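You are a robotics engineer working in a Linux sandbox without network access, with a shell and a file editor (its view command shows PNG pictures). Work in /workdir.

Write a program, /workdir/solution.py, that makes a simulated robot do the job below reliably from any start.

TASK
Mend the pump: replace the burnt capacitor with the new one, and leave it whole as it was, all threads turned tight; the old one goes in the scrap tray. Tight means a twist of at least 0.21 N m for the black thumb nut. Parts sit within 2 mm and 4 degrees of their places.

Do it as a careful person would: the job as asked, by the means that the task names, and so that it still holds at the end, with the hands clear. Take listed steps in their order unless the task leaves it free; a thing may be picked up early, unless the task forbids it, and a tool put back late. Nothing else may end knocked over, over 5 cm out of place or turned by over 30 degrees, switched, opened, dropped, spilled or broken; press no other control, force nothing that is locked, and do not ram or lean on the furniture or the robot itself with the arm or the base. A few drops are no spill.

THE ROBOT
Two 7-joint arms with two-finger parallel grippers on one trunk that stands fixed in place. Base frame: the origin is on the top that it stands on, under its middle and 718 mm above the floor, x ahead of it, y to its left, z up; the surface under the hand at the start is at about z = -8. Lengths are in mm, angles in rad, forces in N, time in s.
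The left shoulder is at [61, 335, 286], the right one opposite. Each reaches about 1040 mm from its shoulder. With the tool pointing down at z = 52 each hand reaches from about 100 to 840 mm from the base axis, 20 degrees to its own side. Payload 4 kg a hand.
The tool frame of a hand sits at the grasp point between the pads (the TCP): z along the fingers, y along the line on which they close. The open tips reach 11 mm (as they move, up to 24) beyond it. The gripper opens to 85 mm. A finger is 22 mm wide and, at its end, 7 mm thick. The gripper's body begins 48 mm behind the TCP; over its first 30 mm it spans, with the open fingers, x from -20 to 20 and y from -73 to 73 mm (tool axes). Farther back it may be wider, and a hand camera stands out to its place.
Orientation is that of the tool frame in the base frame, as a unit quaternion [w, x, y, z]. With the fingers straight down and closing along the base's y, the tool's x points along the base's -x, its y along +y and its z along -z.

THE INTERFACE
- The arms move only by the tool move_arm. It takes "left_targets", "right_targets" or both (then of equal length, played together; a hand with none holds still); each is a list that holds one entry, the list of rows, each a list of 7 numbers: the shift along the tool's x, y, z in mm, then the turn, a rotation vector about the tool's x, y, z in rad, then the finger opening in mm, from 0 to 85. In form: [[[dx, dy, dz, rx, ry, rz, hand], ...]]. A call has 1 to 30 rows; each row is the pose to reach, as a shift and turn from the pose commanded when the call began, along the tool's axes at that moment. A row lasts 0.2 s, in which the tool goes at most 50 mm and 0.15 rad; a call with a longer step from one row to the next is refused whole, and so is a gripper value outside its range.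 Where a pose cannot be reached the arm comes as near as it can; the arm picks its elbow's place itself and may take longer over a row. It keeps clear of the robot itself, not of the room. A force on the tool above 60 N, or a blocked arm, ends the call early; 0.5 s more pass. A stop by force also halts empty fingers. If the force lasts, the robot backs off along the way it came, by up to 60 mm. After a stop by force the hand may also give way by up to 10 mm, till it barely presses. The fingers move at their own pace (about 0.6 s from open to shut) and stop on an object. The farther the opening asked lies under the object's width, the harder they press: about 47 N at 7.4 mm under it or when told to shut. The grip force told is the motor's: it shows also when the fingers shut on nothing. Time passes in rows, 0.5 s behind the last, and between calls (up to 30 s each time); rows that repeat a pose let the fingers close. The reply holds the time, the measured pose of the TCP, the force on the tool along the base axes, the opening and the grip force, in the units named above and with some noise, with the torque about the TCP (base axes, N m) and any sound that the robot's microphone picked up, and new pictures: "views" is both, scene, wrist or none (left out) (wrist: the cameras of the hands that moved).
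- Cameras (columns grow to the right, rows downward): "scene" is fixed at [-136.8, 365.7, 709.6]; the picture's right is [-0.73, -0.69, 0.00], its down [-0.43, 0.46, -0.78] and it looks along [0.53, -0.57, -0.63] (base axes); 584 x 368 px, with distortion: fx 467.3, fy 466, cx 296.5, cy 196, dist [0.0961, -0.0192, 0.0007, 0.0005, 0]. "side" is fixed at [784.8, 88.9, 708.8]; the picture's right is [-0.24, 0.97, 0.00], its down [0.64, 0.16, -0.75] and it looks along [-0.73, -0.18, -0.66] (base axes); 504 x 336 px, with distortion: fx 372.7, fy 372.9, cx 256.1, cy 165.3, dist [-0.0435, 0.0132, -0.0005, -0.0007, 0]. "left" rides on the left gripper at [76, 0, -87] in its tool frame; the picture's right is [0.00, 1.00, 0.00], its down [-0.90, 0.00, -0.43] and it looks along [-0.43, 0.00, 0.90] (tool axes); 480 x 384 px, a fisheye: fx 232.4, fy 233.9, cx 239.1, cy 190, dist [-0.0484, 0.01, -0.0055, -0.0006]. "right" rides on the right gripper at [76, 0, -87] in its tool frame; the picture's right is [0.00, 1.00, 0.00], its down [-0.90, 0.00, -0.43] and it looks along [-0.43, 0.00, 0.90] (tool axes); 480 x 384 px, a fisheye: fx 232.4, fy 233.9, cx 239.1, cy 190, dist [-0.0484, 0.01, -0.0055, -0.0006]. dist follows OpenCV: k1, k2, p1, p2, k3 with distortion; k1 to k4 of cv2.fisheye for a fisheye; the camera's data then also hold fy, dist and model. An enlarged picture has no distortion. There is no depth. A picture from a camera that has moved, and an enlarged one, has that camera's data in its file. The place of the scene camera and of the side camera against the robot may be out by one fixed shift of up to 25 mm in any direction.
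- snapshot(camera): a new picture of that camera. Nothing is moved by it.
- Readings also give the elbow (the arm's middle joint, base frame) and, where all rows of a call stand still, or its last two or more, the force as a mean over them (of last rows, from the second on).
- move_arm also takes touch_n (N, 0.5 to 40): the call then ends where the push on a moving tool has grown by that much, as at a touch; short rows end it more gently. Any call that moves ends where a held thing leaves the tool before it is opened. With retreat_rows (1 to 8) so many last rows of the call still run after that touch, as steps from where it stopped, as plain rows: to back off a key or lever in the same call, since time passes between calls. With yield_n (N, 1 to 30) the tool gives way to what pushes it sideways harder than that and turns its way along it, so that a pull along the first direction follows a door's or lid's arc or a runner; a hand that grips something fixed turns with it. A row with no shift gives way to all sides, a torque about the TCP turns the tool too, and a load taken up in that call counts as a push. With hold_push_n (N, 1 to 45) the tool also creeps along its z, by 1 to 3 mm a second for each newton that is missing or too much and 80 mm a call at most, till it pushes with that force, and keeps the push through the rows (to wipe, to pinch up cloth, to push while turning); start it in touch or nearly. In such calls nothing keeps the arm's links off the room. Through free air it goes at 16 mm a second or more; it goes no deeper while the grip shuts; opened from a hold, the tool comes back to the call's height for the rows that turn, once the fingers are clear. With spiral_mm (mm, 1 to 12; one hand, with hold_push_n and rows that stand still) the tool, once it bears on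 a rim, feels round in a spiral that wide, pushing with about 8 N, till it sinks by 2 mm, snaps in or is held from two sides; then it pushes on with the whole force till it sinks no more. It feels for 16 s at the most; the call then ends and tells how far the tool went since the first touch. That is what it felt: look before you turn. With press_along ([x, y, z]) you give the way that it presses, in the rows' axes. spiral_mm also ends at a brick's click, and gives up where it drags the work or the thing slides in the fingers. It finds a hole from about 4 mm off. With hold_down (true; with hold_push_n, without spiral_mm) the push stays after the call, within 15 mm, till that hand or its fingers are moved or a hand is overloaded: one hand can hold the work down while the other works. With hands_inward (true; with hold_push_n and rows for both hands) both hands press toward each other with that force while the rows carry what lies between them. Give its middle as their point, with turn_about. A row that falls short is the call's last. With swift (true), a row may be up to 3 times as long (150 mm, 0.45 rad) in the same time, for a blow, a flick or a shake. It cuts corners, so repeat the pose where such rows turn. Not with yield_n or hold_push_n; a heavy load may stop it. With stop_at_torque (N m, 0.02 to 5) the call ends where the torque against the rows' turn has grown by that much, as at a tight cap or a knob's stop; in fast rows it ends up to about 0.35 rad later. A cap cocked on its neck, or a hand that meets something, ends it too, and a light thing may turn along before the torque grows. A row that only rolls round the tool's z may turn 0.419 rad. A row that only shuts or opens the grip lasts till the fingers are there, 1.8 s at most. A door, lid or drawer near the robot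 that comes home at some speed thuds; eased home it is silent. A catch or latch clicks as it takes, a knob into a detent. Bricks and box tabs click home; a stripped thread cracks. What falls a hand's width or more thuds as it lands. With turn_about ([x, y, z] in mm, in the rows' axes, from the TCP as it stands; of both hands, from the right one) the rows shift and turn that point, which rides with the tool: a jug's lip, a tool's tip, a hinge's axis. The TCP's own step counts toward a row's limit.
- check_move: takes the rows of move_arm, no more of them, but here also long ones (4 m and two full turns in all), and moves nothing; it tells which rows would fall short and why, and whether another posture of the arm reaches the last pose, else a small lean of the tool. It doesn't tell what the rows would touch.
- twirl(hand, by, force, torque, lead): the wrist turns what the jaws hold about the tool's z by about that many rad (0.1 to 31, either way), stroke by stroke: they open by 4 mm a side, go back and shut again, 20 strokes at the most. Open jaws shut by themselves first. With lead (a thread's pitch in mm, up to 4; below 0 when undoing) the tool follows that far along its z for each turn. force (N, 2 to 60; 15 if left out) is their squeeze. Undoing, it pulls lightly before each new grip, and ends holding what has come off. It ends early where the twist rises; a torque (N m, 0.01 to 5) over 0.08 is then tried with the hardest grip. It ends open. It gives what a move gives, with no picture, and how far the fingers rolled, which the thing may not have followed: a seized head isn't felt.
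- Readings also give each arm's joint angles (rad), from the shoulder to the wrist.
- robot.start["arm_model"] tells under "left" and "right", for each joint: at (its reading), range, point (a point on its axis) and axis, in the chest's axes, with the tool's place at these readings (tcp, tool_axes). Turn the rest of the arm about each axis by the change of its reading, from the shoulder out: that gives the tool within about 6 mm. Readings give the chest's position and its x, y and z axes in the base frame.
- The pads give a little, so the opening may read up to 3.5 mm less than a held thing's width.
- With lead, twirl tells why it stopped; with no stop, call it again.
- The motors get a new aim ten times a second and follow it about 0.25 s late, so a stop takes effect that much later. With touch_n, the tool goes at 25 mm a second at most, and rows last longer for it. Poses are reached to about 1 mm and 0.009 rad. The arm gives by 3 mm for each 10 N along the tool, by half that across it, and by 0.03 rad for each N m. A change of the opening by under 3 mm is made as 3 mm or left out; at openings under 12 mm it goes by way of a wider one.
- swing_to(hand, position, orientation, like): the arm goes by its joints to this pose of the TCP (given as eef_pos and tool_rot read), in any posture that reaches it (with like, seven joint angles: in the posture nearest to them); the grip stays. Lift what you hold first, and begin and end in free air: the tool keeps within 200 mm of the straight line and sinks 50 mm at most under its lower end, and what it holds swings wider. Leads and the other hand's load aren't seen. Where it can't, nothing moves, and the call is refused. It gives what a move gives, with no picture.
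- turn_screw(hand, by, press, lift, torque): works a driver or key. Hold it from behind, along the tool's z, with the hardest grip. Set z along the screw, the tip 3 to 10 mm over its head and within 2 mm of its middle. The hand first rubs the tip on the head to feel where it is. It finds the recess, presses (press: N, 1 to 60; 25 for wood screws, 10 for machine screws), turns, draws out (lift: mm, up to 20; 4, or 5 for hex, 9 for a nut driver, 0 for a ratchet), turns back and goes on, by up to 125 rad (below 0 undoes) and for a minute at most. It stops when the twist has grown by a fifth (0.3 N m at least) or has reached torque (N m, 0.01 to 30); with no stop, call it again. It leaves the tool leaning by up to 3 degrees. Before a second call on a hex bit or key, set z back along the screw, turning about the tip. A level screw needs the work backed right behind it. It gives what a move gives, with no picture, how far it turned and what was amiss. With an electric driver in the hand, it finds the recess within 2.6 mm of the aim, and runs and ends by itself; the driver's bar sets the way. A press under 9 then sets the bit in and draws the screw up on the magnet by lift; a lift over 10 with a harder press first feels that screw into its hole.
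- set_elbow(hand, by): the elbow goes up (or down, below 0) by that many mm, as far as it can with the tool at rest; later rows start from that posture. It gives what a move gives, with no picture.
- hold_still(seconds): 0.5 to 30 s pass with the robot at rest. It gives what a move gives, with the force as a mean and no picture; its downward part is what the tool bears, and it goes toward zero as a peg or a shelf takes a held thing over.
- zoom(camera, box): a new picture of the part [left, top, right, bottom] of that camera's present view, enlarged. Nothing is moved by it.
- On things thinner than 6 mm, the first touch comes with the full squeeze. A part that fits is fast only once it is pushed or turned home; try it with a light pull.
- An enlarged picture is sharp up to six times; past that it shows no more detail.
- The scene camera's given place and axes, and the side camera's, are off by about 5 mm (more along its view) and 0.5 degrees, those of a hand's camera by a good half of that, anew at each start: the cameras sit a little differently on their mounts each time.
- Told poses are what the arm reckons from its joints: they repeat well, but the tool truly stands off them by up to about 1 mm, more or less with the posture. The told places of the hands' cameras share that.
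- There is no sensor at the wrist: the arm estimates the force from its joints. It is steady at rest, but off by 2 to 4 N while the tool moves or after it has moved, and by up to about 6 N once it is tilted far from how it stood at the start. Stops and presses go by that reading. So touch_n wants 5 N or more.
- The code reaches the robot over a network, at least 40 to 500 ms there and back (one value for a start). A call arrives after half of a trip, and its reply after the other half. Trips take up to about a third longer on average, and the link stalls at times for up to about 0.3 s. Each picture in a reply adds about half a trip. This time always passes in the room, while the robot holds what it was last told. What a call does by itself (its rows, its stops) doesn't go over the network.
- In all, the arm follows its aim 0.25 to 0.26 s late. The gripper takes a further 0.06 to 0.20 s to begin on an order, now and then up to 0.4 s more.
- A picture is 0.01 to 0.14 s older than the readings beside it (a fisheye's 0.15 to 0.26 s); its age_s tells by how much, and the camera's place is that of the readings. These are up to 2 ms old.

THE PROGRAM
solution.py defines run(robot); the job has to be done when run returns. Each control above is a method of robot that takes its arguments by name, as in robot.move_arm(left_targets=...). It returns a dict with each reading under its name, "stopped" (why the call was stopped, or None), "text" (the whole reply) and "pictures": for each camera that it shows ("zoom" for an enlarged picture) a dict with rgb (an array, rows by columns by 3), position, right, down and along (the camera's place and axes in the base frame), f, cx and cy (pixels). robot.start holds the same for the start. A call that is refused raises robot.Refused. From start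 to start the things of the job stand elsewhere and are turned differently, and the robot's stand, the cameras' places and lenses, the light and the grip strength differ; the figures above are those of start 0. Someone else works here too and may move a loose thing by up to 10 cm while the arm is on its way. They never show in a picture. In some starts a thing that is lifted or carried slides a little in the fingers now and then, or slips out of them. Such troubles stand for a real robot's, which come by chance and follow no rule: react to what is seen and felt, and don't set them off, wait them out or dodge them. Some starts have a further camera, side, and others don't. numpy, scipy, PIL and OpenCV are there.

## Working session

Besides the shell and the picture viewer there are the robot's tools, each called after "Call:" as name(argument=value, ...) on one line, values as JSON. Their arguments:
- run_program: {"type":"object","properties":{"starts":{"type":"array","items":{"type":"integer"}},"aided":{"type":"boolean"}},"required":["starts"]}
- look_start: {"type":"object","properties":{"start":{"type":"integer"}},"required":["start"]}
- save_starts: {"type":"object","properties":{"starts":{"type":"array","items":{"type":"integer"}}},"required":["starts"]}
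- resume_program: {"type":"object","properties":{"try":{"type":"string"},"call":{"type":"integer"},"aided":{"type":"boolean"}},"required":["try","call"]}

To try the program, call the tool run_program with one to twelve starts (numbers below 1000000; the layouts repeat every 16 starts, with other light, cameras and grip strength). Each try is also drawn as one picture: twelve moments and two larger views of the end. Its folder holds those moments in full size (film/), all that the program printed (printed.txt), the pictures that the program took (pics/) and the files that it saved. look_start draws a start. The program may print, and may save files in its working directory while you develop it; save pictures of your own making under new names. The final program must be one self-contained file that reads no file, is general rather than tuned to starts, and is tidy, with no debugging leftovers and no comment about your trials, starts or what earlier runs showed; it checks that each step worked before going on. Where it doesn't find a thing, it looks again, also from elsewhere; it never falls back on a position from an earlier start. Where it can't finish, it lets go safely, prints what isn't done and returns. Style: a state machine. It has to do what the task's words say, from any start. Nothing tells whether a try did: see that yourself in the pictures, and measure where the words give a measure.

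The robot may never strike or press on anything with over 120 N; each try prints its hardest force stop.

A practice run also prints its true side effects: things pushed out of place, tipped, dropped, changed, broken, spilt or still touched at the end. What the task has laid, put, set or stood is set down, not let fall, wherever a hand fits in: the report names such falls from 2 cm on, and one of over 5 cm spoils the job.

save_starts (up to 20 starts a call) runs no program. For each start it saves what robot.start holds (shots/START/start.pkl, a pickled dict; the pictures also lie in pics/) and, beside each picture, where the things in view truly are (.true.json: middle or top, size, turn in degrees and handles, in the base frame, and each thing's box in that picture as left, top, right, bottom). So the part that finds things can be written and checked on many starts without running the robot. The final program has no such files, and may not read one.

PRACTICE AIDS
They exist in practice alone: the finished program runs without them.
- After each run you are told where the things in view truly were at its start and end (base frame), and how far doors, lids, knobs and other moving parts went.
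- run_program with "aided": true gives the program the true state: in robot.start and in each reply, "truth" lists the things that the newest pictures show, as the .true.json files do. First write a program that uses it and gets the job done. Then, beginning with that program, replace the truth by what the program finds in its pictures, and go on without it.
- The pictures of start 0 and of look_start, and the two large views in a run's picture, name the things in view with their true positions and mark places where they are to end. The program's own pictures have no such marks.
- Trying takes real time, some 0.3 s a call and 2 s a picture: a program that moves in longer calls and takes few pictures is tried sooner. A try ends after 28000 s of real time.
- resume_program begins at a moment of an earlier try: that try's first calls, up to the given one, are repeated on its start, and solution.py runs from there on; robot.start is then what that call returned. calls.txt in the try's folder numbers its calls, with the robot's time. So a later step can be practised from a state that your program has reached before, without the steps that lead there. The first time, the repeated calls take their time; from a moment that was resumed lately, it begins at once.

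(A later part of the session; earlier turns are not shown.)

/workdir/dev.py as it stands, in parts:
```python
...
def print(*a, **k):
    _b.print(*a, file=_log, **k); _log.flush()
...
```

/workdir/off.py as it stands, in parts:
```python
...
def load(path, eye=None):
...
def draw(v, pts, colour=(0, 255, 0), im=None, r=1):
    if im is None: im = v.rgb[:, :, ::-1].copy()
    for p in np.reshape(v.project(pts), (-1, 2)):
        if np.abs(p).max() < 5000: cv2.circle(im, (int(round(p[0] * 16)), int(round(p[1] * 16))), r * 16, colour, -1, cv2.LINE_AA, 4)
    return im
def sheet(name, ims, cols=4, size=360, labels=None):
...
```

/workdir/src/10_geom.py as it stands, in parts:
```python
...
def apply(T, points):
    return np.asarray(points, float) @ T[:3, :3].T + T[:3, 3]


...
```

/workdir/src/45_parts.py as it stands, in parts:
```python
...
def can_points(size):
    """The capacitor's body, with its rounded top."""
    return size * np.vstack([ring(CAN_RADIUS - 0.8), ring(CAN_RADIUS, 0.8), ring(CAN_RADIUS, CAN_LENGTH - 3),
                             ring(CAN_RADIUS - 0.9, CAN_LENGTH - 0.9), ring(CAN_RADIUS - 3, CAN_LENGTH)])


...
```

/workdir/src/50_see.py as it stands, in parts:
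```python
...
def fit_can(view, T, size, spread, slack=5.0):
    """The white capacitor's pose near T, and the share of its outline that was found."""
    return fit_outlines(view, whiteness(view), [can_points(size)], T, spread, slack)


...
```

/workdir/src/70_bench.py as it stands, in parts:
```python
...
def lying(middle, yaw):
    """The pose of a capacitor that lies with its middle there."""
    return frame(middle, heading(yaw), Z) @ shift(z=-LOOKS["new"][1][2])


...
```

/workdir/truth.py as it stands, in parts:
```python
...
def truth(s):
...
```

```bash
cd /workdir && sed -n 290,530p src/80_job.py; cat go.py mk.py dev.py ed.py lg.sh off.py
```

```text
        places, costs = scrap_places(self.places["tray"], self.size)
        self.lower(arm, arm.ranked(places @ inverse(arm.grasp), 45, costs, ("tray", "table")))
        arm.eye.zoom(self.middle("tray"), 80)
        self.done.add("scrap_old")
        return "pick_new"

    # -- the new capacitor

    def study_new(self, arm):
        """Looks at the lying capacitor from its ends, to learn just where it lies and which end has the blades."""
        can = lying([*self.middle("new")[:2], self.rig.table + CAN_RADIUS * self.size], bearing(self.places["new"][:3, 2]))
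        seen = []
        for _ in range(2):
            self.face(arm, apply(can, 10 * Z), side=-can[:3, 2])
            can, found, _, blades = self.see_can(arm, can, [0.5, 6, 6, 0.25, 0.02, 1e-4], 12)
            if found < 0.4:
                raise Missing("new")
            seen.append((blades, len(seen), frame(can[:3, 3], can[:3, 2] * (1, 1, 0), Z)))
            if blades > 0.4:
                break
            can = seen[-1][2] @ shift(z=CAN_LENGTH * (self.size - 1)) @ OTHER_END
        self.note("new", max(seen)[2])

    def pick_new(self):
        self.study_new(self.looker(self.middle("new")))
        options, ignore = [], ("new", "table")
        for arm, way, cost in [(self.helper, "foot", 0)] + [(arm, way, cost) for arm in self.rig.arms
                                                            for way, cost in (("across", 25), ("ends", 35))]:
            poses, costs, width = lying_grasps(self.places["new"], self.size, way)
            options.append(((arm.rate(poses, width + 14, ignore) - costs).max() - cost, arm, way, poses, costs, width))
        _, arm, way, poses, costs, width = max(options, key=lambda option: option[0])
        self.rest(arm.other)
        poses = arm.ranked(poses, width + 14, costs, ignore)
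        T = arm.travel(poses @ shift(z=-60), width + 14) @ shift(z=60)
        can, found, _, _ = self.see_can(arm, self.places["new"], [0.5, 3, 3, 0.05, 0.02, 1e-4])
        if found < 0.35:
            raise Missing("new")
        T = pose((can - self.places["new"])[:3, 3] * (1, 1, 0)) @ T
        self.note("new", can)
        self.reach(arm, T, width + 14, back=45)
        self.take(arm, "new", width)
        arm.advance(-60, 15)
        return "hand_over" if way == "foot" else "relay_new"

    def relay_new(self):
        """Lays the capacitor where the helper can take it by its foot."""
        arm = self.holder
        spots, costs = self.free_spots(self.helper, self.middle("pump") * (1, 0.5, 1) + 80 * X, 120)
        cans = np.array([lying(spot + CAN_RADIUS * self.size * Z, yaw) for spot in spots for yaw in ROLLS])
        grasps, grasp_costs, width = lying_grasps(cans[0], self.size, "foot")
        foot = inverse(cans[0]) @ grasps[grasp_costs.argmin()]
        costs = np.repeat(costs, len(ROLLS)) - self.helper.rate(cans @ foot, width + 14, ("table",))
        poses = cans @ inverse(frame((0, 0, 0), Z, -arm.grasp[2, :3])) @ inverse(arm.grasp)
        self.lower(arm, arm.ranked(poses, arm.width + 14, costs, ("table",)))
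        return "pick_new"

    def meetings(self, grasps):
        """Poses of the helper for passing the capacitor, the best first."""
        giver, taker = self.helper, self.main
        level = inverse(frame((0, 0, 0), Z, giver.grasp[2, :3]))
        places = np.array(list(itertools.product((200, 270, 340, 410), (-200, -100, 0, 100, 200), (170, 250, 330))))
        cans, costs = [], []
        for place, safe in zip(places, self.inland(places) > 0):
            for azimuth, lean, roll in itertools.product((1.1, 1.57, 2.0), (0.7, 1.0), (0, 0.4, -0.4)):
                axis = math.sin(lean) * heading(azimuth * taker.side) + math.cos(lean) * Z
                cans.append(frame(place, axis, -Z) @ spin(roll * Z) @ level)
                costs.append(0.03 * place[2] + 5 * abs(roll) + 10 * (not safe))
        costs = costs - taker.rate(np.array(cans)[:, None] @ grasps, 50, back=90).reshape(-1, 2).max(1)
        return giver.ranked(np.array(cans) @ inverse(giver.grasp), 50, costs, back=90)

    def read_blades(self, looker, holder):
        """Puts the holder's grasp of the capacitor right by what the looker's camera sees of the blades."""
        can, _, rolled, blades = self.see_can(looker, holder.pose @ holder.grasp, [2.5, 2.5, 3, 0.05, 0.05, 1e-4], 7)
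        if blades < 0.33:
            raise Trouble("the capacitor's blades are not to be seen")
        holder.grasp = inverse(holder.pose) @ pose(can[:3, 3], rolled[:3, :3])

    def hand_over(self):
        giver, taker = self.helper, self.main
        grasps = np.array([spin(roll * Z) for roll in (0, math.pi)]) @ inverse(self.socket) @ self.socket_grasps()[0]
        self.read_blades(giver, giver)
        giver.travel(self.meetings(grasps))
        self.read_blades(giver, giver)
        can = giver.pose @ giver.grasp
        grasp = inverse(can) @ taker.ranked(can @ grasps, 50, back=90)[0]
        taker.travel(can @ grasp @ shift(z=-85), 50)
        taker.go(can @ grasp @ shift(z=-35), within=0.7)
        can, found, _, _ = self.see_can(taker, can, [3, 3, 2, 0.03, 0.03, 1e-4], 7)
        if found < 0.3:
            raise Trouble("the new capacitor is not to be seen in the helping hand")
        self.places["new"] = can
        taker.go(can @ grasp @ shift(z=-28), within=0.7)
        if taker.feel(can @ grasp, 4, 10) and taker.feel(can @ grasp, 4, 10):
            raise Trouble("the hands met")
        self.take(taker, "new", 2 * CAN_RADIUS * self.size)
        giver.holds, giver.load = None, ()
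        giver.grip(55)
        giver.advance(-45)
        giver.go(giver.aim @ shift(x=35))
        self.showing = taker.aim, giver.aim
        return "check_blades"

    def check_blades(self):
        """The helper looks at the blades of the capacitor in the main hand."""
        for arm, T in zip((self.main, self.helper), self.showing):
            if gap(arm.aim, T)[0] > 1:
                arm.travel(T)
        self.read_blades(self.helper, self.main)
        self.helper.advance(-50)
        return "plug_in"

    def plug_in(self):
        arm, depth = self.main, BLADE_LENGTH * self.size

        def homes():
            poses = np.array([self.socket @ spin(roll * Z) @ inverse(arm.grasp) for roll in (0, math.pi)])
            return arm.ranked(poses, 40, 3 * poses[:, :3, 0] @ self.socket[:3, 0], ("stud", "pump"))

        self.rest(arm.other)
        self.peer(arm, self.middle("pump"), homes()[0], 35, 135)
        self.see_board(arm)
        arm.travel(shift(z=75) @ homes())
        can, found, _, _ = self.see_can(arm, arm.pose @ arm.grasp, [2, 1, 2, 0.01, 0.04, 1e-4], 4)
        if found > 0.3:
            arm.grasp = inverse(arm.pose) @ can
        T = homes()[0]
        arm.seat(T, depth, depth - 2.3, 1.0)
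        self.rig.heard.clear()
        for force in (32.0, 40.0):
            if not any("snap" in sound for sound in self.rig.heard):
                arm.feel(shift(*(arm.pose - T)[:2, 3], -22) @ T, 1.0, force)
        if arm.pose[2, 3] > T[2, 3] + 2.5 and not any("snap" in sound for sound in self.rig.heard):
            raise Trouble("the new capacitor does not go home")
        self.let_go(arm)
        self.fitted.add("new")
        arm.advance(-55)
        self.see_board(arm)
        return "take_cover"

    # -- closing the pump

    def take_cover(self):
        self.grip_cover()
        self.main.rise(30, 10)
        return "fit_cover"

    def fit_cover(self):
        arm, lift = self.main, (COVER_HEIGHT + STUD_HEIGHT) * self.size
        self.peer(arm, self.middle("pump"), self.places["pump"] @ inverse(arm.grasp), 85, 150)
        self.see_board(arm)
        arm.travel(shift(z=lift + 15) @ self.places["pump"] @ inverse(arm.grasp))
        cover = arm.pose @ arm.grasp
        view = arm.eye.zoom(apply(cover, COVER_MIDDLE * X), 50)
        corners = sign_near(view, cover, self.size)
        if corners is not None:
            cover, miss = fit_sign(view, corners, cover, self.size, np.array([3, 1, 3, 0.005, 0.03, 0.01]))
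            arm.grasp = inverse(arm.pose) @ cover if miss < 3 else arm.grasp
        T = self.places["pump"] @ inverse(arm.grasp)
        arm.go(shift(z=lift + 5) @ T, within=0.7)
        if arm.feel(shift(z=18) @ T, 5, 9) and arm.feel(shift(z=18) @ T, 5, 9):
            raise Trouble("the cover meets something on its way down")
        arm.seat(T, 13.0, 2.2, 0.8)
        self.let_go(arm)
        self.fitted.add("cover")
        arm.advance(-70)
        self.note("cover", self.places["pump"])
        if abs(self.see_cover(arm, doubt=5.0)[2, 3] - self.places["pump"][2, 3]) > 2:
            raise Trouble("the cover does not sit on the pump")
        return "take_nut"

    def take_nut(self):
        arm = self.main

        def grasps():
            return arm.ranked(nut_grasps(self.places["nut"], self.size), 50, ignore=("nut", "table"))

        self.rest(arm.other)
        arm.travel(grasps() @ shift(z=-55), 50)
        self.spot("nut", arm.eye.zoom(self.middle("nut"), 35), 30)
        self.reach(arm, grasps()[0], 50)
        self.take(arm, "nut", NUT_WIDTH * self.size)
        arm.advance(-50, 15)
        return "start_nut"

    def start_nut(self):
        """Gives the nut its first turn without letting go, and tries with a light pull whether it has caught."""
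        arm, rim = self.main, STUD_HEIGHT * self.size

        def homes():
            return self.for_turning(np.array([self.places["pump"] @ spin(roll * Z) @ inverse(arm.grasp) for roll in ROLLS]), 1, 2.4)

        self.peer(arm, apply(self.places["pump"], SIGN.mean(0) * self.size), homes()[0], 35, 75)
        cover = self.see_cover(arm)
        if gap(cover, self.places["pump"])[0] > 2:
            self.note_pump(cover)
        arm.travel(shift(z=40) @ homes())
        self.places["nut"] = nut = arm.pose @ arm.grasp
        for T in self.sightings("nut", [arm.eye.zoom(self.middle("nut"), 25)]):
            if np.linalg.norm(T[:3, 3] - self.middle("nut")) < 6:
                arm.grasp = inverse(arm.pose) @ pose(T[:3, 3] - self.middle("nut")) @ nut
                break
        T = homes()[0]
        arm.go(shift(z=rim + 4) @ T, step=15, within=0.4)
        if not arm.feel(shift(z=1) @ T, 0.8, 6):
            raise Trouble("the nut does not find the stud")
        about = arm.aim @ arm.grasp
        arm.play([about @ spin(-0.14 * k * Z) @ inverse(arm.grasp) for k in range(1, 31)], hold_push_n=6.0)
        caught = arm.aim
        arm.go(shift(z=4.5) @ caught, step=1.0)
        if arm.pose[2, 3] > caught[2, 3] + 3:
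            raise Trouble("the nut has not caught the thread")
        arm.go(caught, step=2)
        self.let_go(arm)
        self.fitted.add("nut")
        return "tighten"

    def tighten(self):
        arm = self.main
        for _ in range(6):
            if "torque asked for" in arm.act("twirl", by=25.0, force=25.0, lead=1.0, torque=TIGHT)["text"]:
                break
        else:
            raise Trouble("the nut does not come tight")
        arm.grip(50)
        arm.advance(-60)
        arm.eye.zoom(self.places["pump"][:3, 3], 60)
        self.done.add("tighten")
        return "finish"

    def finish(self):
        for arm in self.rig.arms:
            self.rest(arm)


def run(robot):
    Job(robot).work()


def instrument(job):
    import traceback
    DEV['job'] = job
    def wrap_state(name):
        f = getattr(job, name)
        def g():
            DEV['state'] = name
            print(f"== {name} #{DEV['n']} t={job.rig.readings['clock']} main={job.main.name} size={job.size:.3f} table={job.rig.table:.1f} cpu={time.process_time():.0f}")
            save_job(job, name)
            try:
                return f()
            except Trouble as e:
                where = [x.name for x in traceback.extract_tb(e.__traceback__)][1:]
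                print('!! TROUBLE', name, e, where); _b.print(f"{name}#{DEV['n']}: {e}")
                raise
            finally:
                for k, T in job.places.items():
                    if k not in seen or np.abs(seen[k] - T).max() > 0.01:
                        seen[k] = T.copy(); print('   place', k, T[:3, 3], 'x', T[:3, 0], 'z', T[:3, 2])
        setattr(job, name, g)
    seen = {}
    for name in STATES:
        if hasattr(job, name): wrap_state(name)
    for name in ('see_can', 'see_cover'):
        def h(*a, f=getattr(job, name), name=name, **k):
            r = f(*a, **k)
            print('   ', name, *[x[:3, 3] if np.ndim(x) == 2 else round(float(x), 2) for x in (r if isinstance(r, tuple) else (r,))])
            return r
        setattr(job, name, h)
    return job

STATES = '''survey measure unscrew park_nut lift_cover park_cover pull_old scrap_old pick_old pick_new relay_new hand_over check_blades plug_in
take_cover fit_cover take_nut start_nut tighten finish recover give_up inspect'''.split()

def run(robot):
    import traceback
    try:
        if 'SAVED' in globals():
            job = instrument(load_job(robot)); job.work(DEV['resume'])
        else:
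            st = dict(robot.start); st['pictures'] = {k: v for k, v in st['pictures'].items() if k in HANDS}
            pickle.dump(st, open('start.pk', 'wb')); _note(robot.start)
            instrument(Job(robot)).work()
    except Exception:
        print(traceback.format_exc()); _b.print(traceback.format_exc()[-600:])
    j = DEV['job']; _b.print('END', DEV['state'], j.rig.readings['clock'], j.main.name)
# mk.py SCRIPT [RUNFOLDER JOBFILE] -> solution.py
import sys, glob, pickle, base64, zlib, numpy as np
txt = ''.join(open(f).read() for f in sorted(glob.glob('src/*.py'))) + open('dev.py').read()
if len(sys.argv) > 2:
    folder, jobf = sys.argv[2], sys.argv[3]
    s = int(folder.rstrip('/').split('start')[-1])
    try:
        st = pickle.load(open(f'{folder}/start.pk', 'rb'))
    except FileNotFoundError:
        st = pickle.load(open(f'shots/{s}/start.pkl', 'rb'))
    st = dict(st); st['pictures'] = {k: dict(v, rgb=np.zeros_like(v['rgb'])) for k, v in st['pictures'].items() if k in ('left', 'right')}
    job = pickle.load(open(glob.glob(f'{folder}/job*{jobf}*.pk')[0], 'rb'))
    txt += f"SAVED = {base64.b64encode(zlib.compress(pickle.dumps((st, job)))).decode()!r}\n"
txt += open(sys.argv[1]).read()
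open('solution.py', 'w').write(txt)


# ---- development only
import pickle, time, os, builtins as _b
np.set_printoptions(precision=2, suppress=True, linewidth=220)
_log = open('log.txt', 'w')
def print(*a, **k):
    _b.print(*a, file=_log, **k); _log.flush()
TRUTH = {}; DEV = {'job': None, 'state': '', 'n': 0, 'pic': 0}
def _note(r):
    t = r.get('truth')
    if t:
        for a in (t['things'] if isinstance(t, dict) else t):
            if 'centre' in a: TRUTH[a['name']] = a
_call = Rig.call
def _logged(self, control, **k):
    try:
        r = _call(self, control, **k)
    except Exception as e:
        print('  REFUSED', control, e); raise
    _note(r); DEV['n'] += 1
    h = k.get('hand') or ('left' if 'left_targets' in k else 'right' if 'right_targets' in k else None)
    R = self.readings
    opts = {a: round(b, 2) if isinstance(b, float) else b for a, b in k.items() if 'targets' not in a and a not in ('hand', 'position', 'orientation', 'like')}
    if h and control != 'check_move':
        n = len(k.get(h + '_targets', [[]])[0])
        extra = [l for l in r['text'].split('\n') if not (l.strip().startswith(('left_', 'right_', 'chest', 'clock')) or 'joints allow' in l)]
        print(f"  #{DEV['n']} {control} {h} n={n} {opts or ''} t={R['clock']} p={R[h+'_eef_pos']} q={np.round(R[h+'_joint angles'],2).tolist()} F={R[h+'_wrist_force']} M={R[h+'_moment']} w={R[h+'_grip_width']}/{R[h+'_finger_force']} {' | '.join(extra)}")
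    elif control == 'check_move':
        print(f"  #{DEV['n']} check_move {h}", r['text'].replace('\n', ' | '))
    return r
Rig.call = _logged
def keep(name, v, **more):
    cv2.imwrite(name + '.png', v.rgb[:, :, ::-1])
    d = {k: x for k, x in v.__dict__.items() if k in ('tool', 'told', 'focal', 'centre', 'bend')}
    a = v.eye.arm; j = DEV['job']
    d.update(hand=a.name, correction=v.eye.correction.copy(), mount=v.eye.mount, width=a.width, joints=a.joints, holds=a.holds, grasp=a.grasp,
             other_tool=a.other.pose, other_joints=a.other.joints, other_width=a.other.width, other_holds=a.other.holds, other_grasp=a.other.grasp,
             table=a.rig.table, truth=dict(TRUTH), **more)
    if j: d.update(size=j.size, places=dict(j.places))
    pickle.dump(d, open(name + '.pkl', 'wb'))
    return v
def _kept(f, kind):
    def g(self, *a, **k):
        v = f(self, *a, **k); name = f"v{DEV['n']:03d}_{DEV['state']}_{kind}{self.arm.name[0]}"
        print('  picture', name)
        return keep(name, v)
    return g
Eye.zoom = _kept(Eye.zoom, 'z'); Eye.look = _kept(Eye.look, 'f')
def save_job(job, state):
    d = dict(size=job.size, places=job.places, footprints=job.footprints, table=job.rig.table, solids={k: [(s.to_own, s.half) for s in v] for k, v in job.rig.solids.items()},
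             main=job.main.name, state=state, more={k: getattr(job, k) for k in ('fitted', 'done', 'failures', 'misses', 'showing', 'cover_grasp')}, arms=[(a.opening, a.holds, a.grasp, a.held_width, a.load, a.aim, a.eye.correction) for a in job.rig.arms])
    pickle.dump(d, open(f"job{DEV['n']:03d}_{state}.pk", 'wb'))
def load_job(robot):
    import base64, zlib
    st, d = pickle.loads(zlib.decompress(base64.b64decode(SAVED)))
    class R:
        start = st
        def __getattr__(self, k): return getattr(robot, k)
    job = DEV['job'] = Job(R()); rig = job.rig
    rig.readings.update(robot.start); rig.call('hold_still', seconds=0.5)
    job.size, job.places, job.footprints, rig.table = d['size'], d['places'], d['footprints'], d['table']
    rig.solids = {k: [Solid(inverse(a), *h) for a, h in v] for k, v in d['solids'].items()}
    job.main, job.helper = rig.arms if d['main'] == 'left' else rig.arms[::-1]
    for a, v in zip(rig.arms, d['arms']):
        a.opening, a.holds, a.grasp, a.held_width, a.load, a.aim, a.eye.correction = v
    for k, v in d.get('more', {}).items(): setattr(job, k, v)
    DEV['resume'] = d['state']
    return job
def sub(f, a, b):
    f='/workdir/src/'+f if not f.startswith('/') else f
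    s=open(f).read(); assert s.count(a)==1, (f,a,s.count(a))
    open(f,'w').write(s.replace(a,b))
def between(f, a, b, new):
    f='/workdir/src/'+f if not f.startswith('/') else f
    s=open(f).read(); assert s.count(a)==1, (f,a,s.count(a))
    i=s.index(a); j=s.index(b,i) if b else len(s)
    open(f,'w').write(s[:i]+new+s[j:])
#!/bin/bash
# lg.sh RUN FROM_PATTERN NLINES
grep -m1 -A${3:-40} -- "$2" runs/$1/log.txt | sed -E 's/ q=\[[^]]*\]//; s/The call ended early: //; s/move_arm //' | cut -c1-${W:-260}
# offline helpers: load the sources and saved views
import glob, pickle, types, sys, os
def load_src():
    g = {}
    for f in sorted(glob.glob('/workdir/src/*.py')):
        exec(compile(open(f).read(), f, 'exec'), g)
    return g
globals().update({k: v for k, v in load_src().items() if not k.startswith('__')})
np.set_printoptions(precision=2, suppress=True, linewidth=220)
class FakeEye:
    def __init__(self): self.correction = np.zeros(6)
def load(path, eye=None):
    path = path.rsplit('.', 1)[0] if path.endswith(('.png', '.pkl')) else path
    d = pickle.load(open(path + '.pkl', 'rb'))
    v = View.__new__(View); v.__dict__.update(d)
    v.rgb = cv2.imread(path + '.png')[:, :, ::-1].copy()
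    if eye is None:
        eye = FakeEye(); eye.correction = d.get('correction', np.zeros(6)).copy()
    v.eye = eye; v.path = path
    return v
def draw(v, pts, colour=(0, 255, 0), im=None, r=1):
    if im is None: im = v.rgb[:, :, ::-1].copy()
    for p in np.reshape(v.project(pts), (-1, 2)):
        if np.abs(p).max() < 5000: cv2.circle(im, (int(round(p[0] * 16)), int(round(p[1] * 16))), r * 16, colour, -1, cv2.LINE_AA, 4)
    return im
def sheet(name, ims, cols=4, size=360, labels=None):
    out = []
    for i, im in enumerate(ims):
        k = size / max(im.shape[:2]); im = cv2.resize(im, None, fx=k, fy=k, interpolation=cv2.INTER_AREA if k < 1 else cv2.INTER_CUBIC)
        if im.ndim == 2: im = cv2.cvtColor(im, cv2.COLOR_GRAY2BGR)
        if labels: cv2.putText(im, str(labels[i]), (4, 14), 0, 0.45, (0, 255, 255), 1)
        out.append(im)
    H = max(i.shape[0] for i in out); W = max(i.shape[1] for i in out)
    out = [cv2.copyMakeBorder(i, 0, H - i.shape[0], 0, W - i.shape[1], 0) for i in out]
    while len(out) % cols: out.append(np.zeros_like(out[0]))
    cv2.imwrite(f'/workdir/view/{name}.png', np.vstack([np.hstack(out[i:i + cols]) for i in range(0, len(out), cols)]))
```

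```bash
cd /workdir && ls runs | tail -15; ls runs/013_start16 | tr '\n' ' ' | cut -c1-3000; echo; grep -E "^==|TROUBLE|see_can|place new" runs/013_start16/log.txt | tail -50 | cut -c1-220
```

```text
011_start2
011_start5
012_start13
013_start16
013_start17
013_start18
013_start19
013_start20
013_start21
013_start22
013_start23
013_start24
013_start25
013_start26
013_start27
calls.txt film.png job000_survey.pk job026_measure.pk job069_unscrew.pk job078_park_nut.pk job085_lift_cover.pk job096_park_cover.pk job102_pull_old.pk job122_scrap_old.pk job133_pick_new.pk job139_recover.pk job143_pick_new.pk job147_recover.pk job169_pick_new.pk job173_recover.pk job199_pick_new.pk job206_recover.pk job213_pick_new.pk job218_recover.pk job222_pick_new.pk job224_give_up.pk log.txt printed.txt solution.py start.pk v006_survey_fr.pkl v006_survey_fr.png v009_survey_fr.pkl v009_survey_fr.png v011_survey_fr.pkl v011_survey_fr.png v013_survey_fr.pkl v013_survey_fr.png v016_survey_fl.pkl v016_survey_fl.png v019_survey_fl.pkl v019_survey_fl.png v021_survey_fl.pkl v021_survey_fl.png v023_survey_fl.pkl v023_survey_fl.png v026_survey_zr.pkl v026_survey_zr.png v032_measure_zl.pkl v032_measure_zl.png v034_measure_zl.pkl v034_measure_zl.png v036_measure_zl.pkl v036_measure_zl.png v038_measure_zl.pkl v038_measure_zl.png v040_measure_zl.pkl v040_measure_zl.png v042_measure_zl.pkl v042_measure_zl.png v044_measure_zl.pkl v044_measure_zl.png v047_measure_zl.pkl v047_measure_zl.png v054_measure_zr.pkl v054_measure_zr.png v056_measure_zr.pkl v056_measure_zr.png v058_measure_zr.pkl v058_measure_zr.png v060_measure_zr.pkl v060_measure_zr.png v062_measure_zr.pkl v062_measure_zr.png v065_measure_zr.pkl v065_measure_zr.png v067_measure_zr.pkl v067_measure_zr.png v069_measure_zr.pkl v069_measure_zr.png v071_unscrew_zr.pkl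 v071_unscrew_zr.png v088_lift_cover_zr.pkl v088_lift_cover_zr.png v104_pull_old_zr.pkl v104_pull_old_zr.png v125_scrap_old_fr.pkl v125_scrap_old_fr.png v133_scrap_old_zr.pkl v133_scrap_old_zr.png v137_pick_new_zr.pkl v137_pick_new_zr.png v139_pick_new_zr.pkl v139_pick_new_zr.png v141_recover_zr.pkl v141_recover_zr.png v143_recover_zr.pkl v143_recover_zr.png v145_pick_new_zr.pkl v145_pick_new_zr.png v147_pick_new_zr.pkl v147_pick_new_zr.png v149_recover_zr.pkl v149_recover_zr.png v151_recover_zr.pkl v151_recover_zr.png v153_recover_zr.pkl v153_recover_zr.png v155_recover_zr.pkl v155_recover_zr.png v159_recover_zr.pkl v159_recover_zr.png v161_recover_zr.pkl v161_recover_zr.png v163_recover_zr.pkl v163_recover_zr.png v165_recover_zr.pkl v165_recover_zr.png v167_recover_zr.pkl v167_recover_zr.png v169_recover_zr.pkl v169_recover_zr.png v173_pick_new_zr.pkl v173_pick_new_zr.png v180_recover_zr.pkl v180_recover_zr.png v182_recover_zr.pkl v182_recover_zr.png v184_recover_zr.pkl v184_recover_zr.png v186_recover_zr.pkl v186_recover_zr.png v189_recover_zr.pkl v189_recover_zr.png v191_recover_zr.pkl v191_recover_zr.png v193_recover_zr.pkl v193_recover_zr.png v195_recover_zr.pkl v195_recover_zr.png v197_recover_zr.pkl v197_recover_zr.png v199_recover_zr.pkl v199_recover_zr.png v206_pick_new_zl.pkl v206_pick_new_zl.png v211_recover_zr.pkl v211_recover_zr.png v213_recover_zr.pkl v213_recover_zr.png v218_pick_new_zl.pkl v218_pick_new_zl.png v220_recover_zl.pkl v220_recover_zl.png v222_recover_zl.pkl v222_recover_zl.png v224_pick_new_zl.pkl v224_pick_ne

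== survey #0 t=0.0 main=left size=1.000 table=0.0 cpu=0
   place new [246.76  96.06   9.8 ] x [0. 0. 1.] z [1.   0.01 0.  ]
== measure #26 t=47.5 main=left size=1.000 table=-5.0 cpu=5
== unscrew #69 t=115.4 main=right size=0.972 table=-11.7 cpu=6
== park_nut #78 t=274.1 main=right size=0.972 table=-11.7 cpu=6
== lift_cover #85 t=288.6 main=right size=0.972 table=-11.7 cpu=7
== park_cover #96 t=303.6 main=right size=0.972 table=-11.7 cpu=7
== pull_old #102 t=313.9 main=right size=0.972 table=-11.7 cpu=8
== scrap_old #122 t=353.8 main=right size=0.972 table=-11.7 cpu=9
== pick_new #133 t=373.6 main=right size=0.972 table=-11.7 cpu=9
    see_can [249.65  92.45   2.81] 0.43 [250.77  92.46   3.63] 0.16
    see_can [289.79  93.22   3.02] 0.37 [291.44  92.05   2.75] 0.63
!! TROUBLE pick_new the new is not where it was ['pick_new', 'study_new']
== recover #139 t=386.4 main=right size=0.972 table=-11.7 cpu=10
   place new [245.63  97.37   9.8 ] x [0. 0. 1.] z [ 1.   -0.01  0.  ]
== pick_new #143 t=391.0 main=right size=0.972 table=-11.7 cpu=11
    see_can [248.47  93.49   2.88] 0.5 [249.52  93.45   3.64] 0.15
    see_can [290.86  92.7    3.01] 0.37 [291.6   91.84   3.12] 0.63
!! TROUBLE pick_new the new is not where it was ['pick_new', 'study_new']
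== recover #147 t=398.4 main=right size=0.972 table=-11.7 cpu=11
   place new [282.85  29.66   9.8 ] x [0. 0. 1.] z [-0.23  0.97  0.  ]
== pick_new #169 t=425.9 main=right size=0.972 table=-11.7 cpu=14
    see_can [295.45  10.99   2.51] 0.29 [294.41  10.52   3.98] 0.58
!! TROUBLE pick_new the new is not where it was ['pick_new', 'study_new']
== recover #173 t=436.2 main=right size=0.972 table=-11.7 cpu=15
   place new [280.47  44.11   9.8 ] x [0. 0. 1.] z [-0.23  0.97  0.  ]
== pick_new #199 t=470.3 main=right size=0.972 table=-11.7 cpu=18
    see_can [274.99  55.52   2.75] 0.12 [274.64  56.33   3.13] 0.12
!! TROUBLE pick_new the new is not where it was ['pick_new', 'study_new']
== recover #206 t=487.6 main=right size=0.972 table=-11.7 cpu=18
   place new [139.9   42.57   9.8 ] x [0. 0. 1.] z [0.01 1.   0.  ]
== pick_new #213 t=502.0 main=right size=0.972 table=-11.7 cpu=19
    see_can [129.02  43.08   2.75] 0.05 [127.47  41.58   1.95] 0.11
!! TROUBLE pick_new the new is not where it was ['pick_new', 'study_new']
== recover #218 t=514.4 main=right size=0.972 table=-11.7 cpu=19
   place new [281.66   4.7    9.8 ] x [0. 0. 1.] z [-0.22  0.98  0.  ]
== pick_new #222 t=519.0 main=right size=0.972 table=-11.7 cpu=19
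    see_can [273.45 -12.7    2.55] 0.34 [273.26 -11.66   3.28] 0.49
!! TROUBLE pick_new the new is not where it was ['pick_new', 'study_new']
== give_up #224 t=521.7 main=right size=0.972 table=-11.7 cpu=20
```

```bash
cd /workdir && grep -E "^==|TROUBLE|see_can|place new" runs/013_start20/log.txt | tail -40 | cut -c1-220; cat truth.py | head -40; cat t/plug.py; cat mont.py
```

```text
== survey #0 t=0.0 main=left size=1.000 table=0.0 cpu=0
   place new [162.93 307.16   9.8 ] x [0. 0. 1.] z [0.32 0.95 0.  ]
== measure #27 t=51.1 main=left size=1.000 table=-5.0 cpu=5
== unscrew #74 t=140.1 main=left size=1.091 table=-9.1 cpu=7
== park_nut #87 t=367.4 main=left size=1.091 table=-9.1 cpu=7
== lift_cover #94 t=383.5 main=left size=1.091 table=-9.1 cpu=7
== park_cover #104 t=405.7 main=left size=1.091 table=-9.1 cpu=8
== pull_old #109 t=417.8 main=left size=1.091 table=-9.1 cpu=8
== scrap_old #133 t=466.5 main=left size=1.091 table=-9.1 cpu=9
== pick_new #142 t=482.2 main=left size=1.091 table=-9.1 cpu=9
    see_can [175.24 302.09   6.96] 0.09 [174.62 302.69   7.46] 0.14
!! TROUBLE pick_new the new is not where it was ['pick_new', 'study_new']
== recover #147 t=492.8 main=left size=1.091 table=-9.1 cpu=9
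   place new [163.11 231.91   9.8 ] x [0. 0. 1.] z [0.31 0.95 0.  ]
== pick_new #159 t=523.7 main=left size=1.091 table=-9.1 cpu=10
    see_can [149.47 236.89   7.07] 0.12 [148.1  236.72   7.22] 0.1
!! TROUBLE pick_new the new is not where it was ['pick_new', 'study_new']
== recover #163 t=531.6 main=left size=1.091 table=-9.1 cpu=10
   place new [175.81 285.04   9.8 ] x [0. 0. 1.] z [0.3  0.95 0.  ]
== pick_new #167 t=535.3 main=left size=1.091 table=-9.1 cpu=11
    see_can [176.58 272.08   6.92] 0.2 [176.71 271.54   6.41] 0.25
!! TROUBLE pick_new the new is not where it was ['pick_new', 'study_new']
== recover #171 t=546.7 main=left size=1.091 table=-9.1 cpu=11
   place new [210.94 267.6    9.8 ] x [0. 0. 1.] z [0.28 0.96 0.  ]
== pick_new #180 t=563.8 main=left size=1.091 table=-9.1 cpu=12
    see_can [224.43 268.55   6.86] 0.23 [222.72 268.46   8.63] 0.4
!! TROUBLE pick_new the new is not where it was ['pick_new', 'study_new']
== recover #186 t=578.0 main=left size=1.091 table=-9.1 cpu=13
   place new [138.   260.55   9.8 ] x [0. 0. 1.] z [0.3  0.95 0.  ]
== pick_new #193 t=586.2 main=left size=1.091 table=-9.1 cpu=13
    see_can [144.77 245.36   6.82] 0.08 [145.35 245.83   7.12] 0.11
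!! TROUBLE pick_new the new is not where it was ['pick_new', 'study_new']
== recover #195 t=588.6 main=left size=1.091 table=-9.1 cpu=14
   place new [-19.22  71.45   9.8 ] x [0. 0. 1.] z [ 0.95 -0.3   0.  ]
== pick_new #199 t=592.8 main=left size=1.091 table=-9.1 cpu=14
    see_can [-13.98  78.13   7.09] 0.85 [-16.1   77.48   6.98] 0.38
    see_can [36.66 57.99  7.17] 0.94 [36.26 57.76  7.58] 0.5
!! TROUBLE pick_new the right hand finds no room there ['pick_new', 'ranked']
   place new [36.66 57.99  7.17] x [0. 0. 1.] z [-0.93  0.37  0.  ]
== give_up #206 t=609.2 main=left size=1.091 table=-9.1 cpu=16
import json, glob, pickle
def truth(s):
    seen = {}
    for f in glob.glob(f'/workdir/shots/{s}/pics/*.true.json'):
        for t in json.load(open(f))['things']:
            if 'centre' in t: seen[t['name']] = t
    for f in sorted(glob.glob(f'/workdir/runs/0*_start{s}/[sv]*.pkl')):
        d = pickle.load(open(f, 'rb')).get('truth') or {}
        if isinstance(d, dict) and 'things' in d: d = d['things']
        if isinstance(d, list): d = {a['name']: a for a in d}
        for k, v in d.items():
            if 'centre' in v: seen.setdefault(k, v)
    return seen
import sys; sys.path.insert(0,'/workdir')
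from off import *
import re
ims=[];labs=[]
for run in sys.argv[1:]:
    print(run)
    for f in sorted(glob.glob(f'runs/{run}/v*_hand_over_*.png')+glob.glob(f'runs/{run}/v*_check_blades_*.png')+glob.glob(f'runs/{run}/v*_plug_in_*.png'))[:7]:
        v=load(f); t=v.truth.get('new capacitor')
        can=v.tool@v.grasp if v.holds else v.other_tool@v.other_grasp if v.other_holds else None
        im=v.rgb[:,:,::-1].copy()
        if can is not None:
            print('  ',f.split('/')[-1],apply(can,(CAN_LENGTH-BLADE_LENGTH)/2*v.size*Z),'yaw',round(math.degrees(bearing(can[:3,0])),1),'tilt',round(math.degrees(math.acos(can[2,2])),1),'|',t and (t['centre'],t['yaw'],t['tilt']), 'pump yaw',round(math.degrees(bearing(v.places['pump'][:3,0])),1))
            im=draw(v,apply(can,np.vstack([can_points(v.size)[::2],*blade_points(v.size)])),r=2)
        ims.append(im);labs.append(run[-2:]+f.split('/')[-1])
    log=open(f'runs/{run}/log.txt').read()
    i=log.find('== plug_in'); j=log.find('== ',i+5)
    print('   pecks',[tuple(map(float,m)) for m in re.findall(r"touch_n.*?p=\[([-\d.]+), ([-\d.]+), ([-\d.]+)\]",log[i:j])], 'snap' in log[i:j])
sheet('a',ims,7,280,labs)
import sys,cv2,numpy as np
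out,cols=sys.argv[1],int(sys.argv[2]); fs=sys.argv[3:]
S=int(__import__('os').environ.get('S',480))
ims=[]
for f in fs:
    im=cv2.imread(f); k=S/max(im.shape[:2])
    if abs(k-1)>1e-6: im=cv2.resize(im,None,fx=k,fy=k,interpolation=cv2.INTER_AREA if k<1 else cv2.INTER_CUBIC)
    ims.append((f,im))
H=max(i.shape[0] for _,i in ims);W=max(i.shape[1] for _,i in ims)
res=[]
for f,im in ims:
    im=cv2.copyMakeBorder(im,0,H-im.shape[0],0,W-im.shape[1],0)
    p=f.split('/'); lab=(p[1].split('_')[-1]+' ' if len(p)>2 else '')+p[-1][:-4]
    cv2.putText(im,lab,(4,16),0,0.5,(0,255,255),1); res.append(im)
while len(res)%cols: res.append(np.zeros_like(res[0]))
cv2.imwrite('/workdir/view/'+out+'.png',np.vstack([np.hstack(res[i:i+cols]) for i in range(0,len(res),cols)]))
```

```bash
cd /workdir && S=400 python3 mont.py a 4 runs/013_start16/v137*.png runs/013_start16/v139*.png runs/013_start16/v141*.png runs/013_start16/v173*.png runs/013_start20/v147*.png runs/013_start20/v20[2-6]*.png runs/013_start20/v199*.png; grep -E "place (pump|tray|block|leaflet|cover|nut)" runs/013_start20/log.txt | head -20
```

```text
   place pump [214.1  381.83 217.98] x [ 0.3   0.95 -0.  ] z [0. 0. 1.]
   place cover [214.1  381.83 217.98] x [ 0.3   0.95 -0.  ] z [0. 0. 1.]
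   place nut [214.1  381.83 217.98] x [ 0.3   0.95 -0.  ] z [0. 0. 1.]
   place leaflet [-51.75 397.    -5.  ] x [-0.98  0.21  0.  ] z [-0.1  -0.49  0.87]
   place tray [122.   631.69  -5.  ] x [0.45 0.89 0.  ] z [0. 0. 1.]
   place block [ 2.6  59.62 -5.  ] x [ 0.94 -0.35  0.  ] z [0. 0. 1.]
   place pump [207.18 383.98 190.57] x [ 0.3   0.95 -0.  ] z [0. 0. 1.]
   place cover [207.18 383.98 190.57] x [ 0.3   0.95 -0.  ] z [0. 0. 1.]
   place nut [207.18 383.98 190.57] x [ 0.3   0.95 -0.  ] z [0. 0. 1.]
   place pump [207.21 384.   190.4 ] x [0.3  0.95 0.  ] z [ 0. -0.  1.]
   place cover [207.21 384.   190.4 ] x [0.3  0.95 0.  ] z [ 0. -0.  1.]
   place nut [207.21 384.   190.4 ] x [0.3  0.95 0.  ] z [ 0. -0.  1.]
   place nut [177.65  -6.13 -10.92] x [ 0.5   0.87 -0.  ] z [0. 0. 1.]
   place pump [206.94 383.18 190.2 ] x [ 0.31  0.95 -0.  ] z [ 0. -0.  1.]
   place cover [206.94 383.18 190.2 ] x [ 0.31  0.95 -0.  ] z [ 0. -0.  1.]
   place cover [-25.45 546.18  58.89] x [-0.87  0.5  -0.  ] z [0. 0. 1.]
   place pump [206.64 383.71 190.2 ] x [ 0.3   0.95 -0.  ] z [ 0. -0.  1.]
   place tray [116.75 633.77  -5.  ] x [0.45 0.89 0.  ] z [0. 0. 1.]
```

View /workdir/view/a.png

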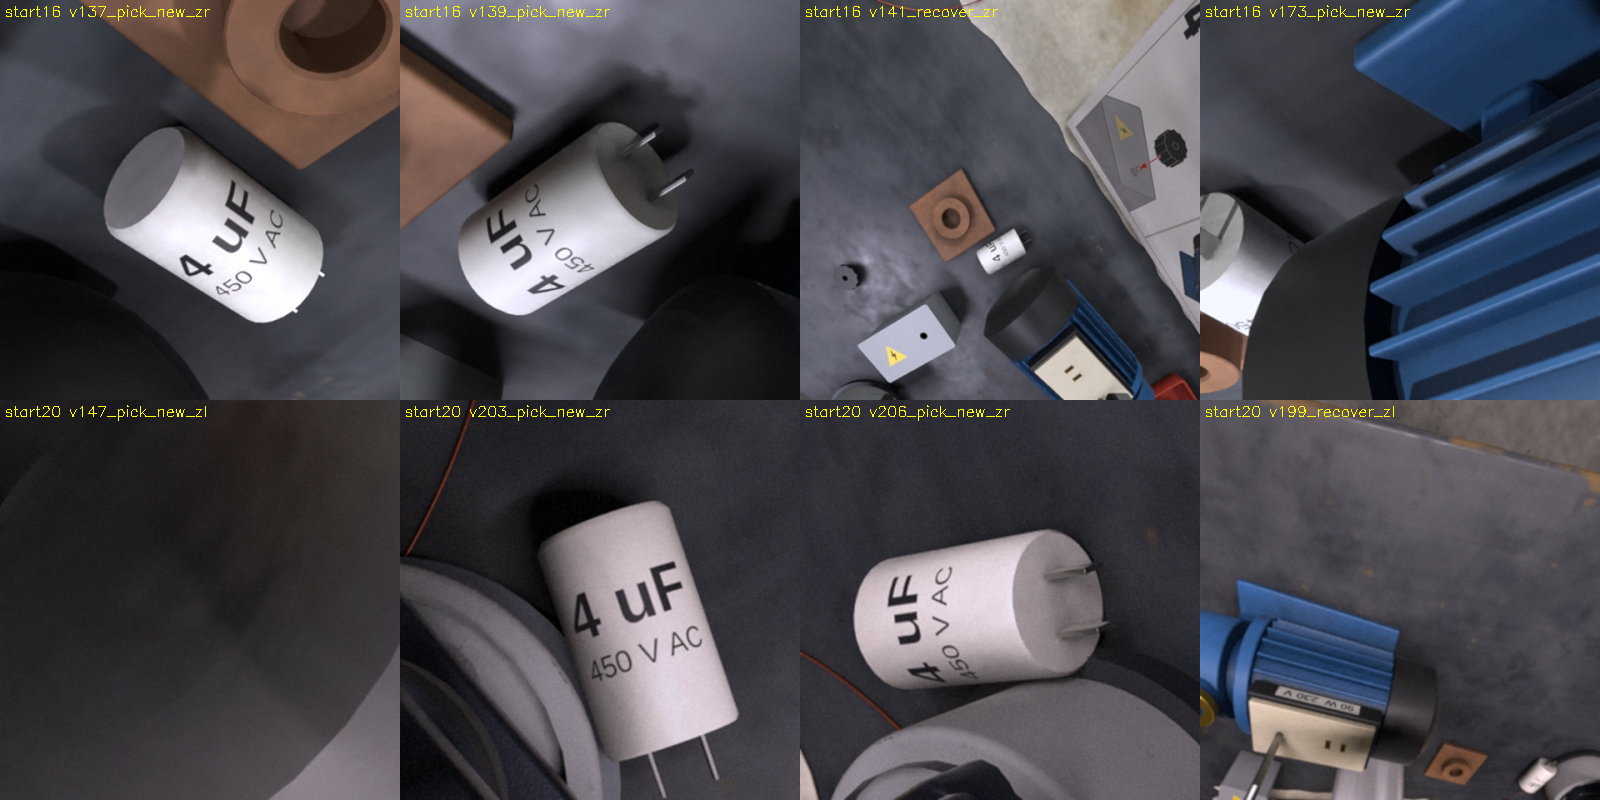

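```bash
cd /workdir && cat > t/c16.py <<'E'
import sys; sys.path.insert(0,'/workdir')
from off import *
ims=[];labs=[]
for f in ['runs/013_start16/v137_pick_new_zr','runs/013_start16/v139_pick_new_zr']:
    v=load(f); t=v.truth['new capacitor']; print(t, v.table, v.size, v.correction)
    print({k:(x['centre'],x.get('size')) for k,x in v.truth.items()})
    for mid,yaw in (([249.65+22.4,92.45,2.81],0),):
        can=lying(np.array(mid),yaw)
        T,found=fit_can(v,can,v.size,[0.5, 6, 6, 0.25, 0.02, 1e-4], 12)
        print(T[:3,3],found)
        ims.append(draw(v,apply(T,can_points(v.size)),r=2))
        T,found=fit_can(v,can,v.size,[5, 6, 6, 0.25, 0.02, 1e-4], 12)
        print(T[:3,3],found)
        ims.append(draw(v,apply(T,can_points(v.size)),r=2))
sheet('a',ims,4,480)
E
python3 t/c16.py
```

```text
{'name': 'new capacitor', 'centre': [275.0, 95.0, 6.0], 'size': [28.0, 28.0, 56.0], 'yaw': -91.0, 'tilt': 90, 'foot_top_z': [-13.0, 26.0]} -11.670477648090355 0.9717099012626009 [-0.07  5.53 -3.05 -0.    0.    0.  ]
{'blue water pump': ([286.0, -41.0, 83.0], [211.0, 103.0, 182.0]), 'grey terminal cover': ([139.0, 69.0, 22.0], [90.0, 53.0, 60.0]), 'new capacitor': ([275.0, 95.0, 6.0], [28.0, 28.0, 56.0]), 'black thumb nut': ([108.0, 159.0, 0.0], [28.0, 27.0, 16.0]), 'scrap tray': ([355.0, -207.0, 5.0], [97.0, 91.0, 24.0]), 'water pump leaflet': ([505.0, -14.0, 118.0], [394.0, 181.0, 249.0]), 'spares block': ([243.0, 149.0, 2.0], [65.0, 65.0, 20.0]), 'ball bearing': ([721.0, 327.0, 58.0], [35.0, 35.0, 11.0]), 'work cloth': ([615.0, 231.0, -7.0], None), 'part wound stator': ([721.0, 325.0, 52.0], [131.0, 131.0, 122.0]), 'red side cutters': ([703.0, 58.0, 1.0], [168.0, 46.0, 16.0]), 'burnt capacitor': ([353.0, -203.0, 10.0], [28.0, 28.0, 56.0]), 'red side cutters handle':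 ([715.0, 35.0, 1.0], None), 'emery paper': ([752.0, -1.0, -6.0], None), 'slot wedge': ([761.0, 69.0, -5.0], [18.0, 11.0, 4.0]), 'vane board': ([280.0, -206.0, -331.0], [235.0, 328.0, 17.0])}
[252.44  91.58   2.93] 0.4000735878944397
[246.36  97.2    8.55] 0.9111111164093018
{'name': 'new capacitor', 'centre': [275.0, 95.0, 6.0], 'size': [28.0, 28.0, 56.0], 'yaw': -91.0, 'tilt': 90, 'foot_top_z': [-13.0, 26.0]} -11.670477648090355 0.9717099012626009 [-0.07  5.53 -3.05 -0.    0.    0.  ]
{'blue water pump': ([286.0, -41.0, 83.0], [211.0, 103.0, 182.0]), 'grey terminal cover': ([139.0, 69.0, 22.0], [90.0, 53.0, 60.0]), 'new capacitor': ([275.0, 95.0, 6.0], [28.0, 28.0, 56.0]), 'black thumb nut': ([108.0, 159.0, 0.0], [28.0, 27.0, 16.0]), 'scrap tray': ([355.0, -207.0, 5.0], [97.0, 91.0, 24.0]), 'water pump leaflet': ([505.0, -14.0, 118.0], [394.0, 181.0, 249.0]), 'spares block': ([243.0, 149.0, 2.0], [65.0, 65.0, 20.0]), 'ball bearing': ([721.0, 327.0, 58.0], [35.0, 35.0, 11.0]), 'work cloth': ([615.0, 231.0, -7.0], None), 'part wound stator': ([721.0, 325.0, 52.0], [131.0, 131.0, 122.0]), 'red side cutters': ([703.0, 58.0, 1.0], [168.0, 46.0, 16.0]), 'burnt capacitor': ([353.0, -203.0, 10.0], [28.0, 28.0, 56.0]), 'red side cutters handle': ([715.0, 35.0, 1.0], None), 'emery paper': ([752.0, -1.0, -6.0], None), 'slot wedge': ([761.0, 69.0, -5.0], [18.0, 11.0, 4.0]), 'vane board': ([280.0, -206.0, -331.0], [235.0, 328.0, 17.0])}
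[244.49  91.7    2.89] 0.3742524981498718
[247.    95.59   6.59] 0.8413806557655334
```

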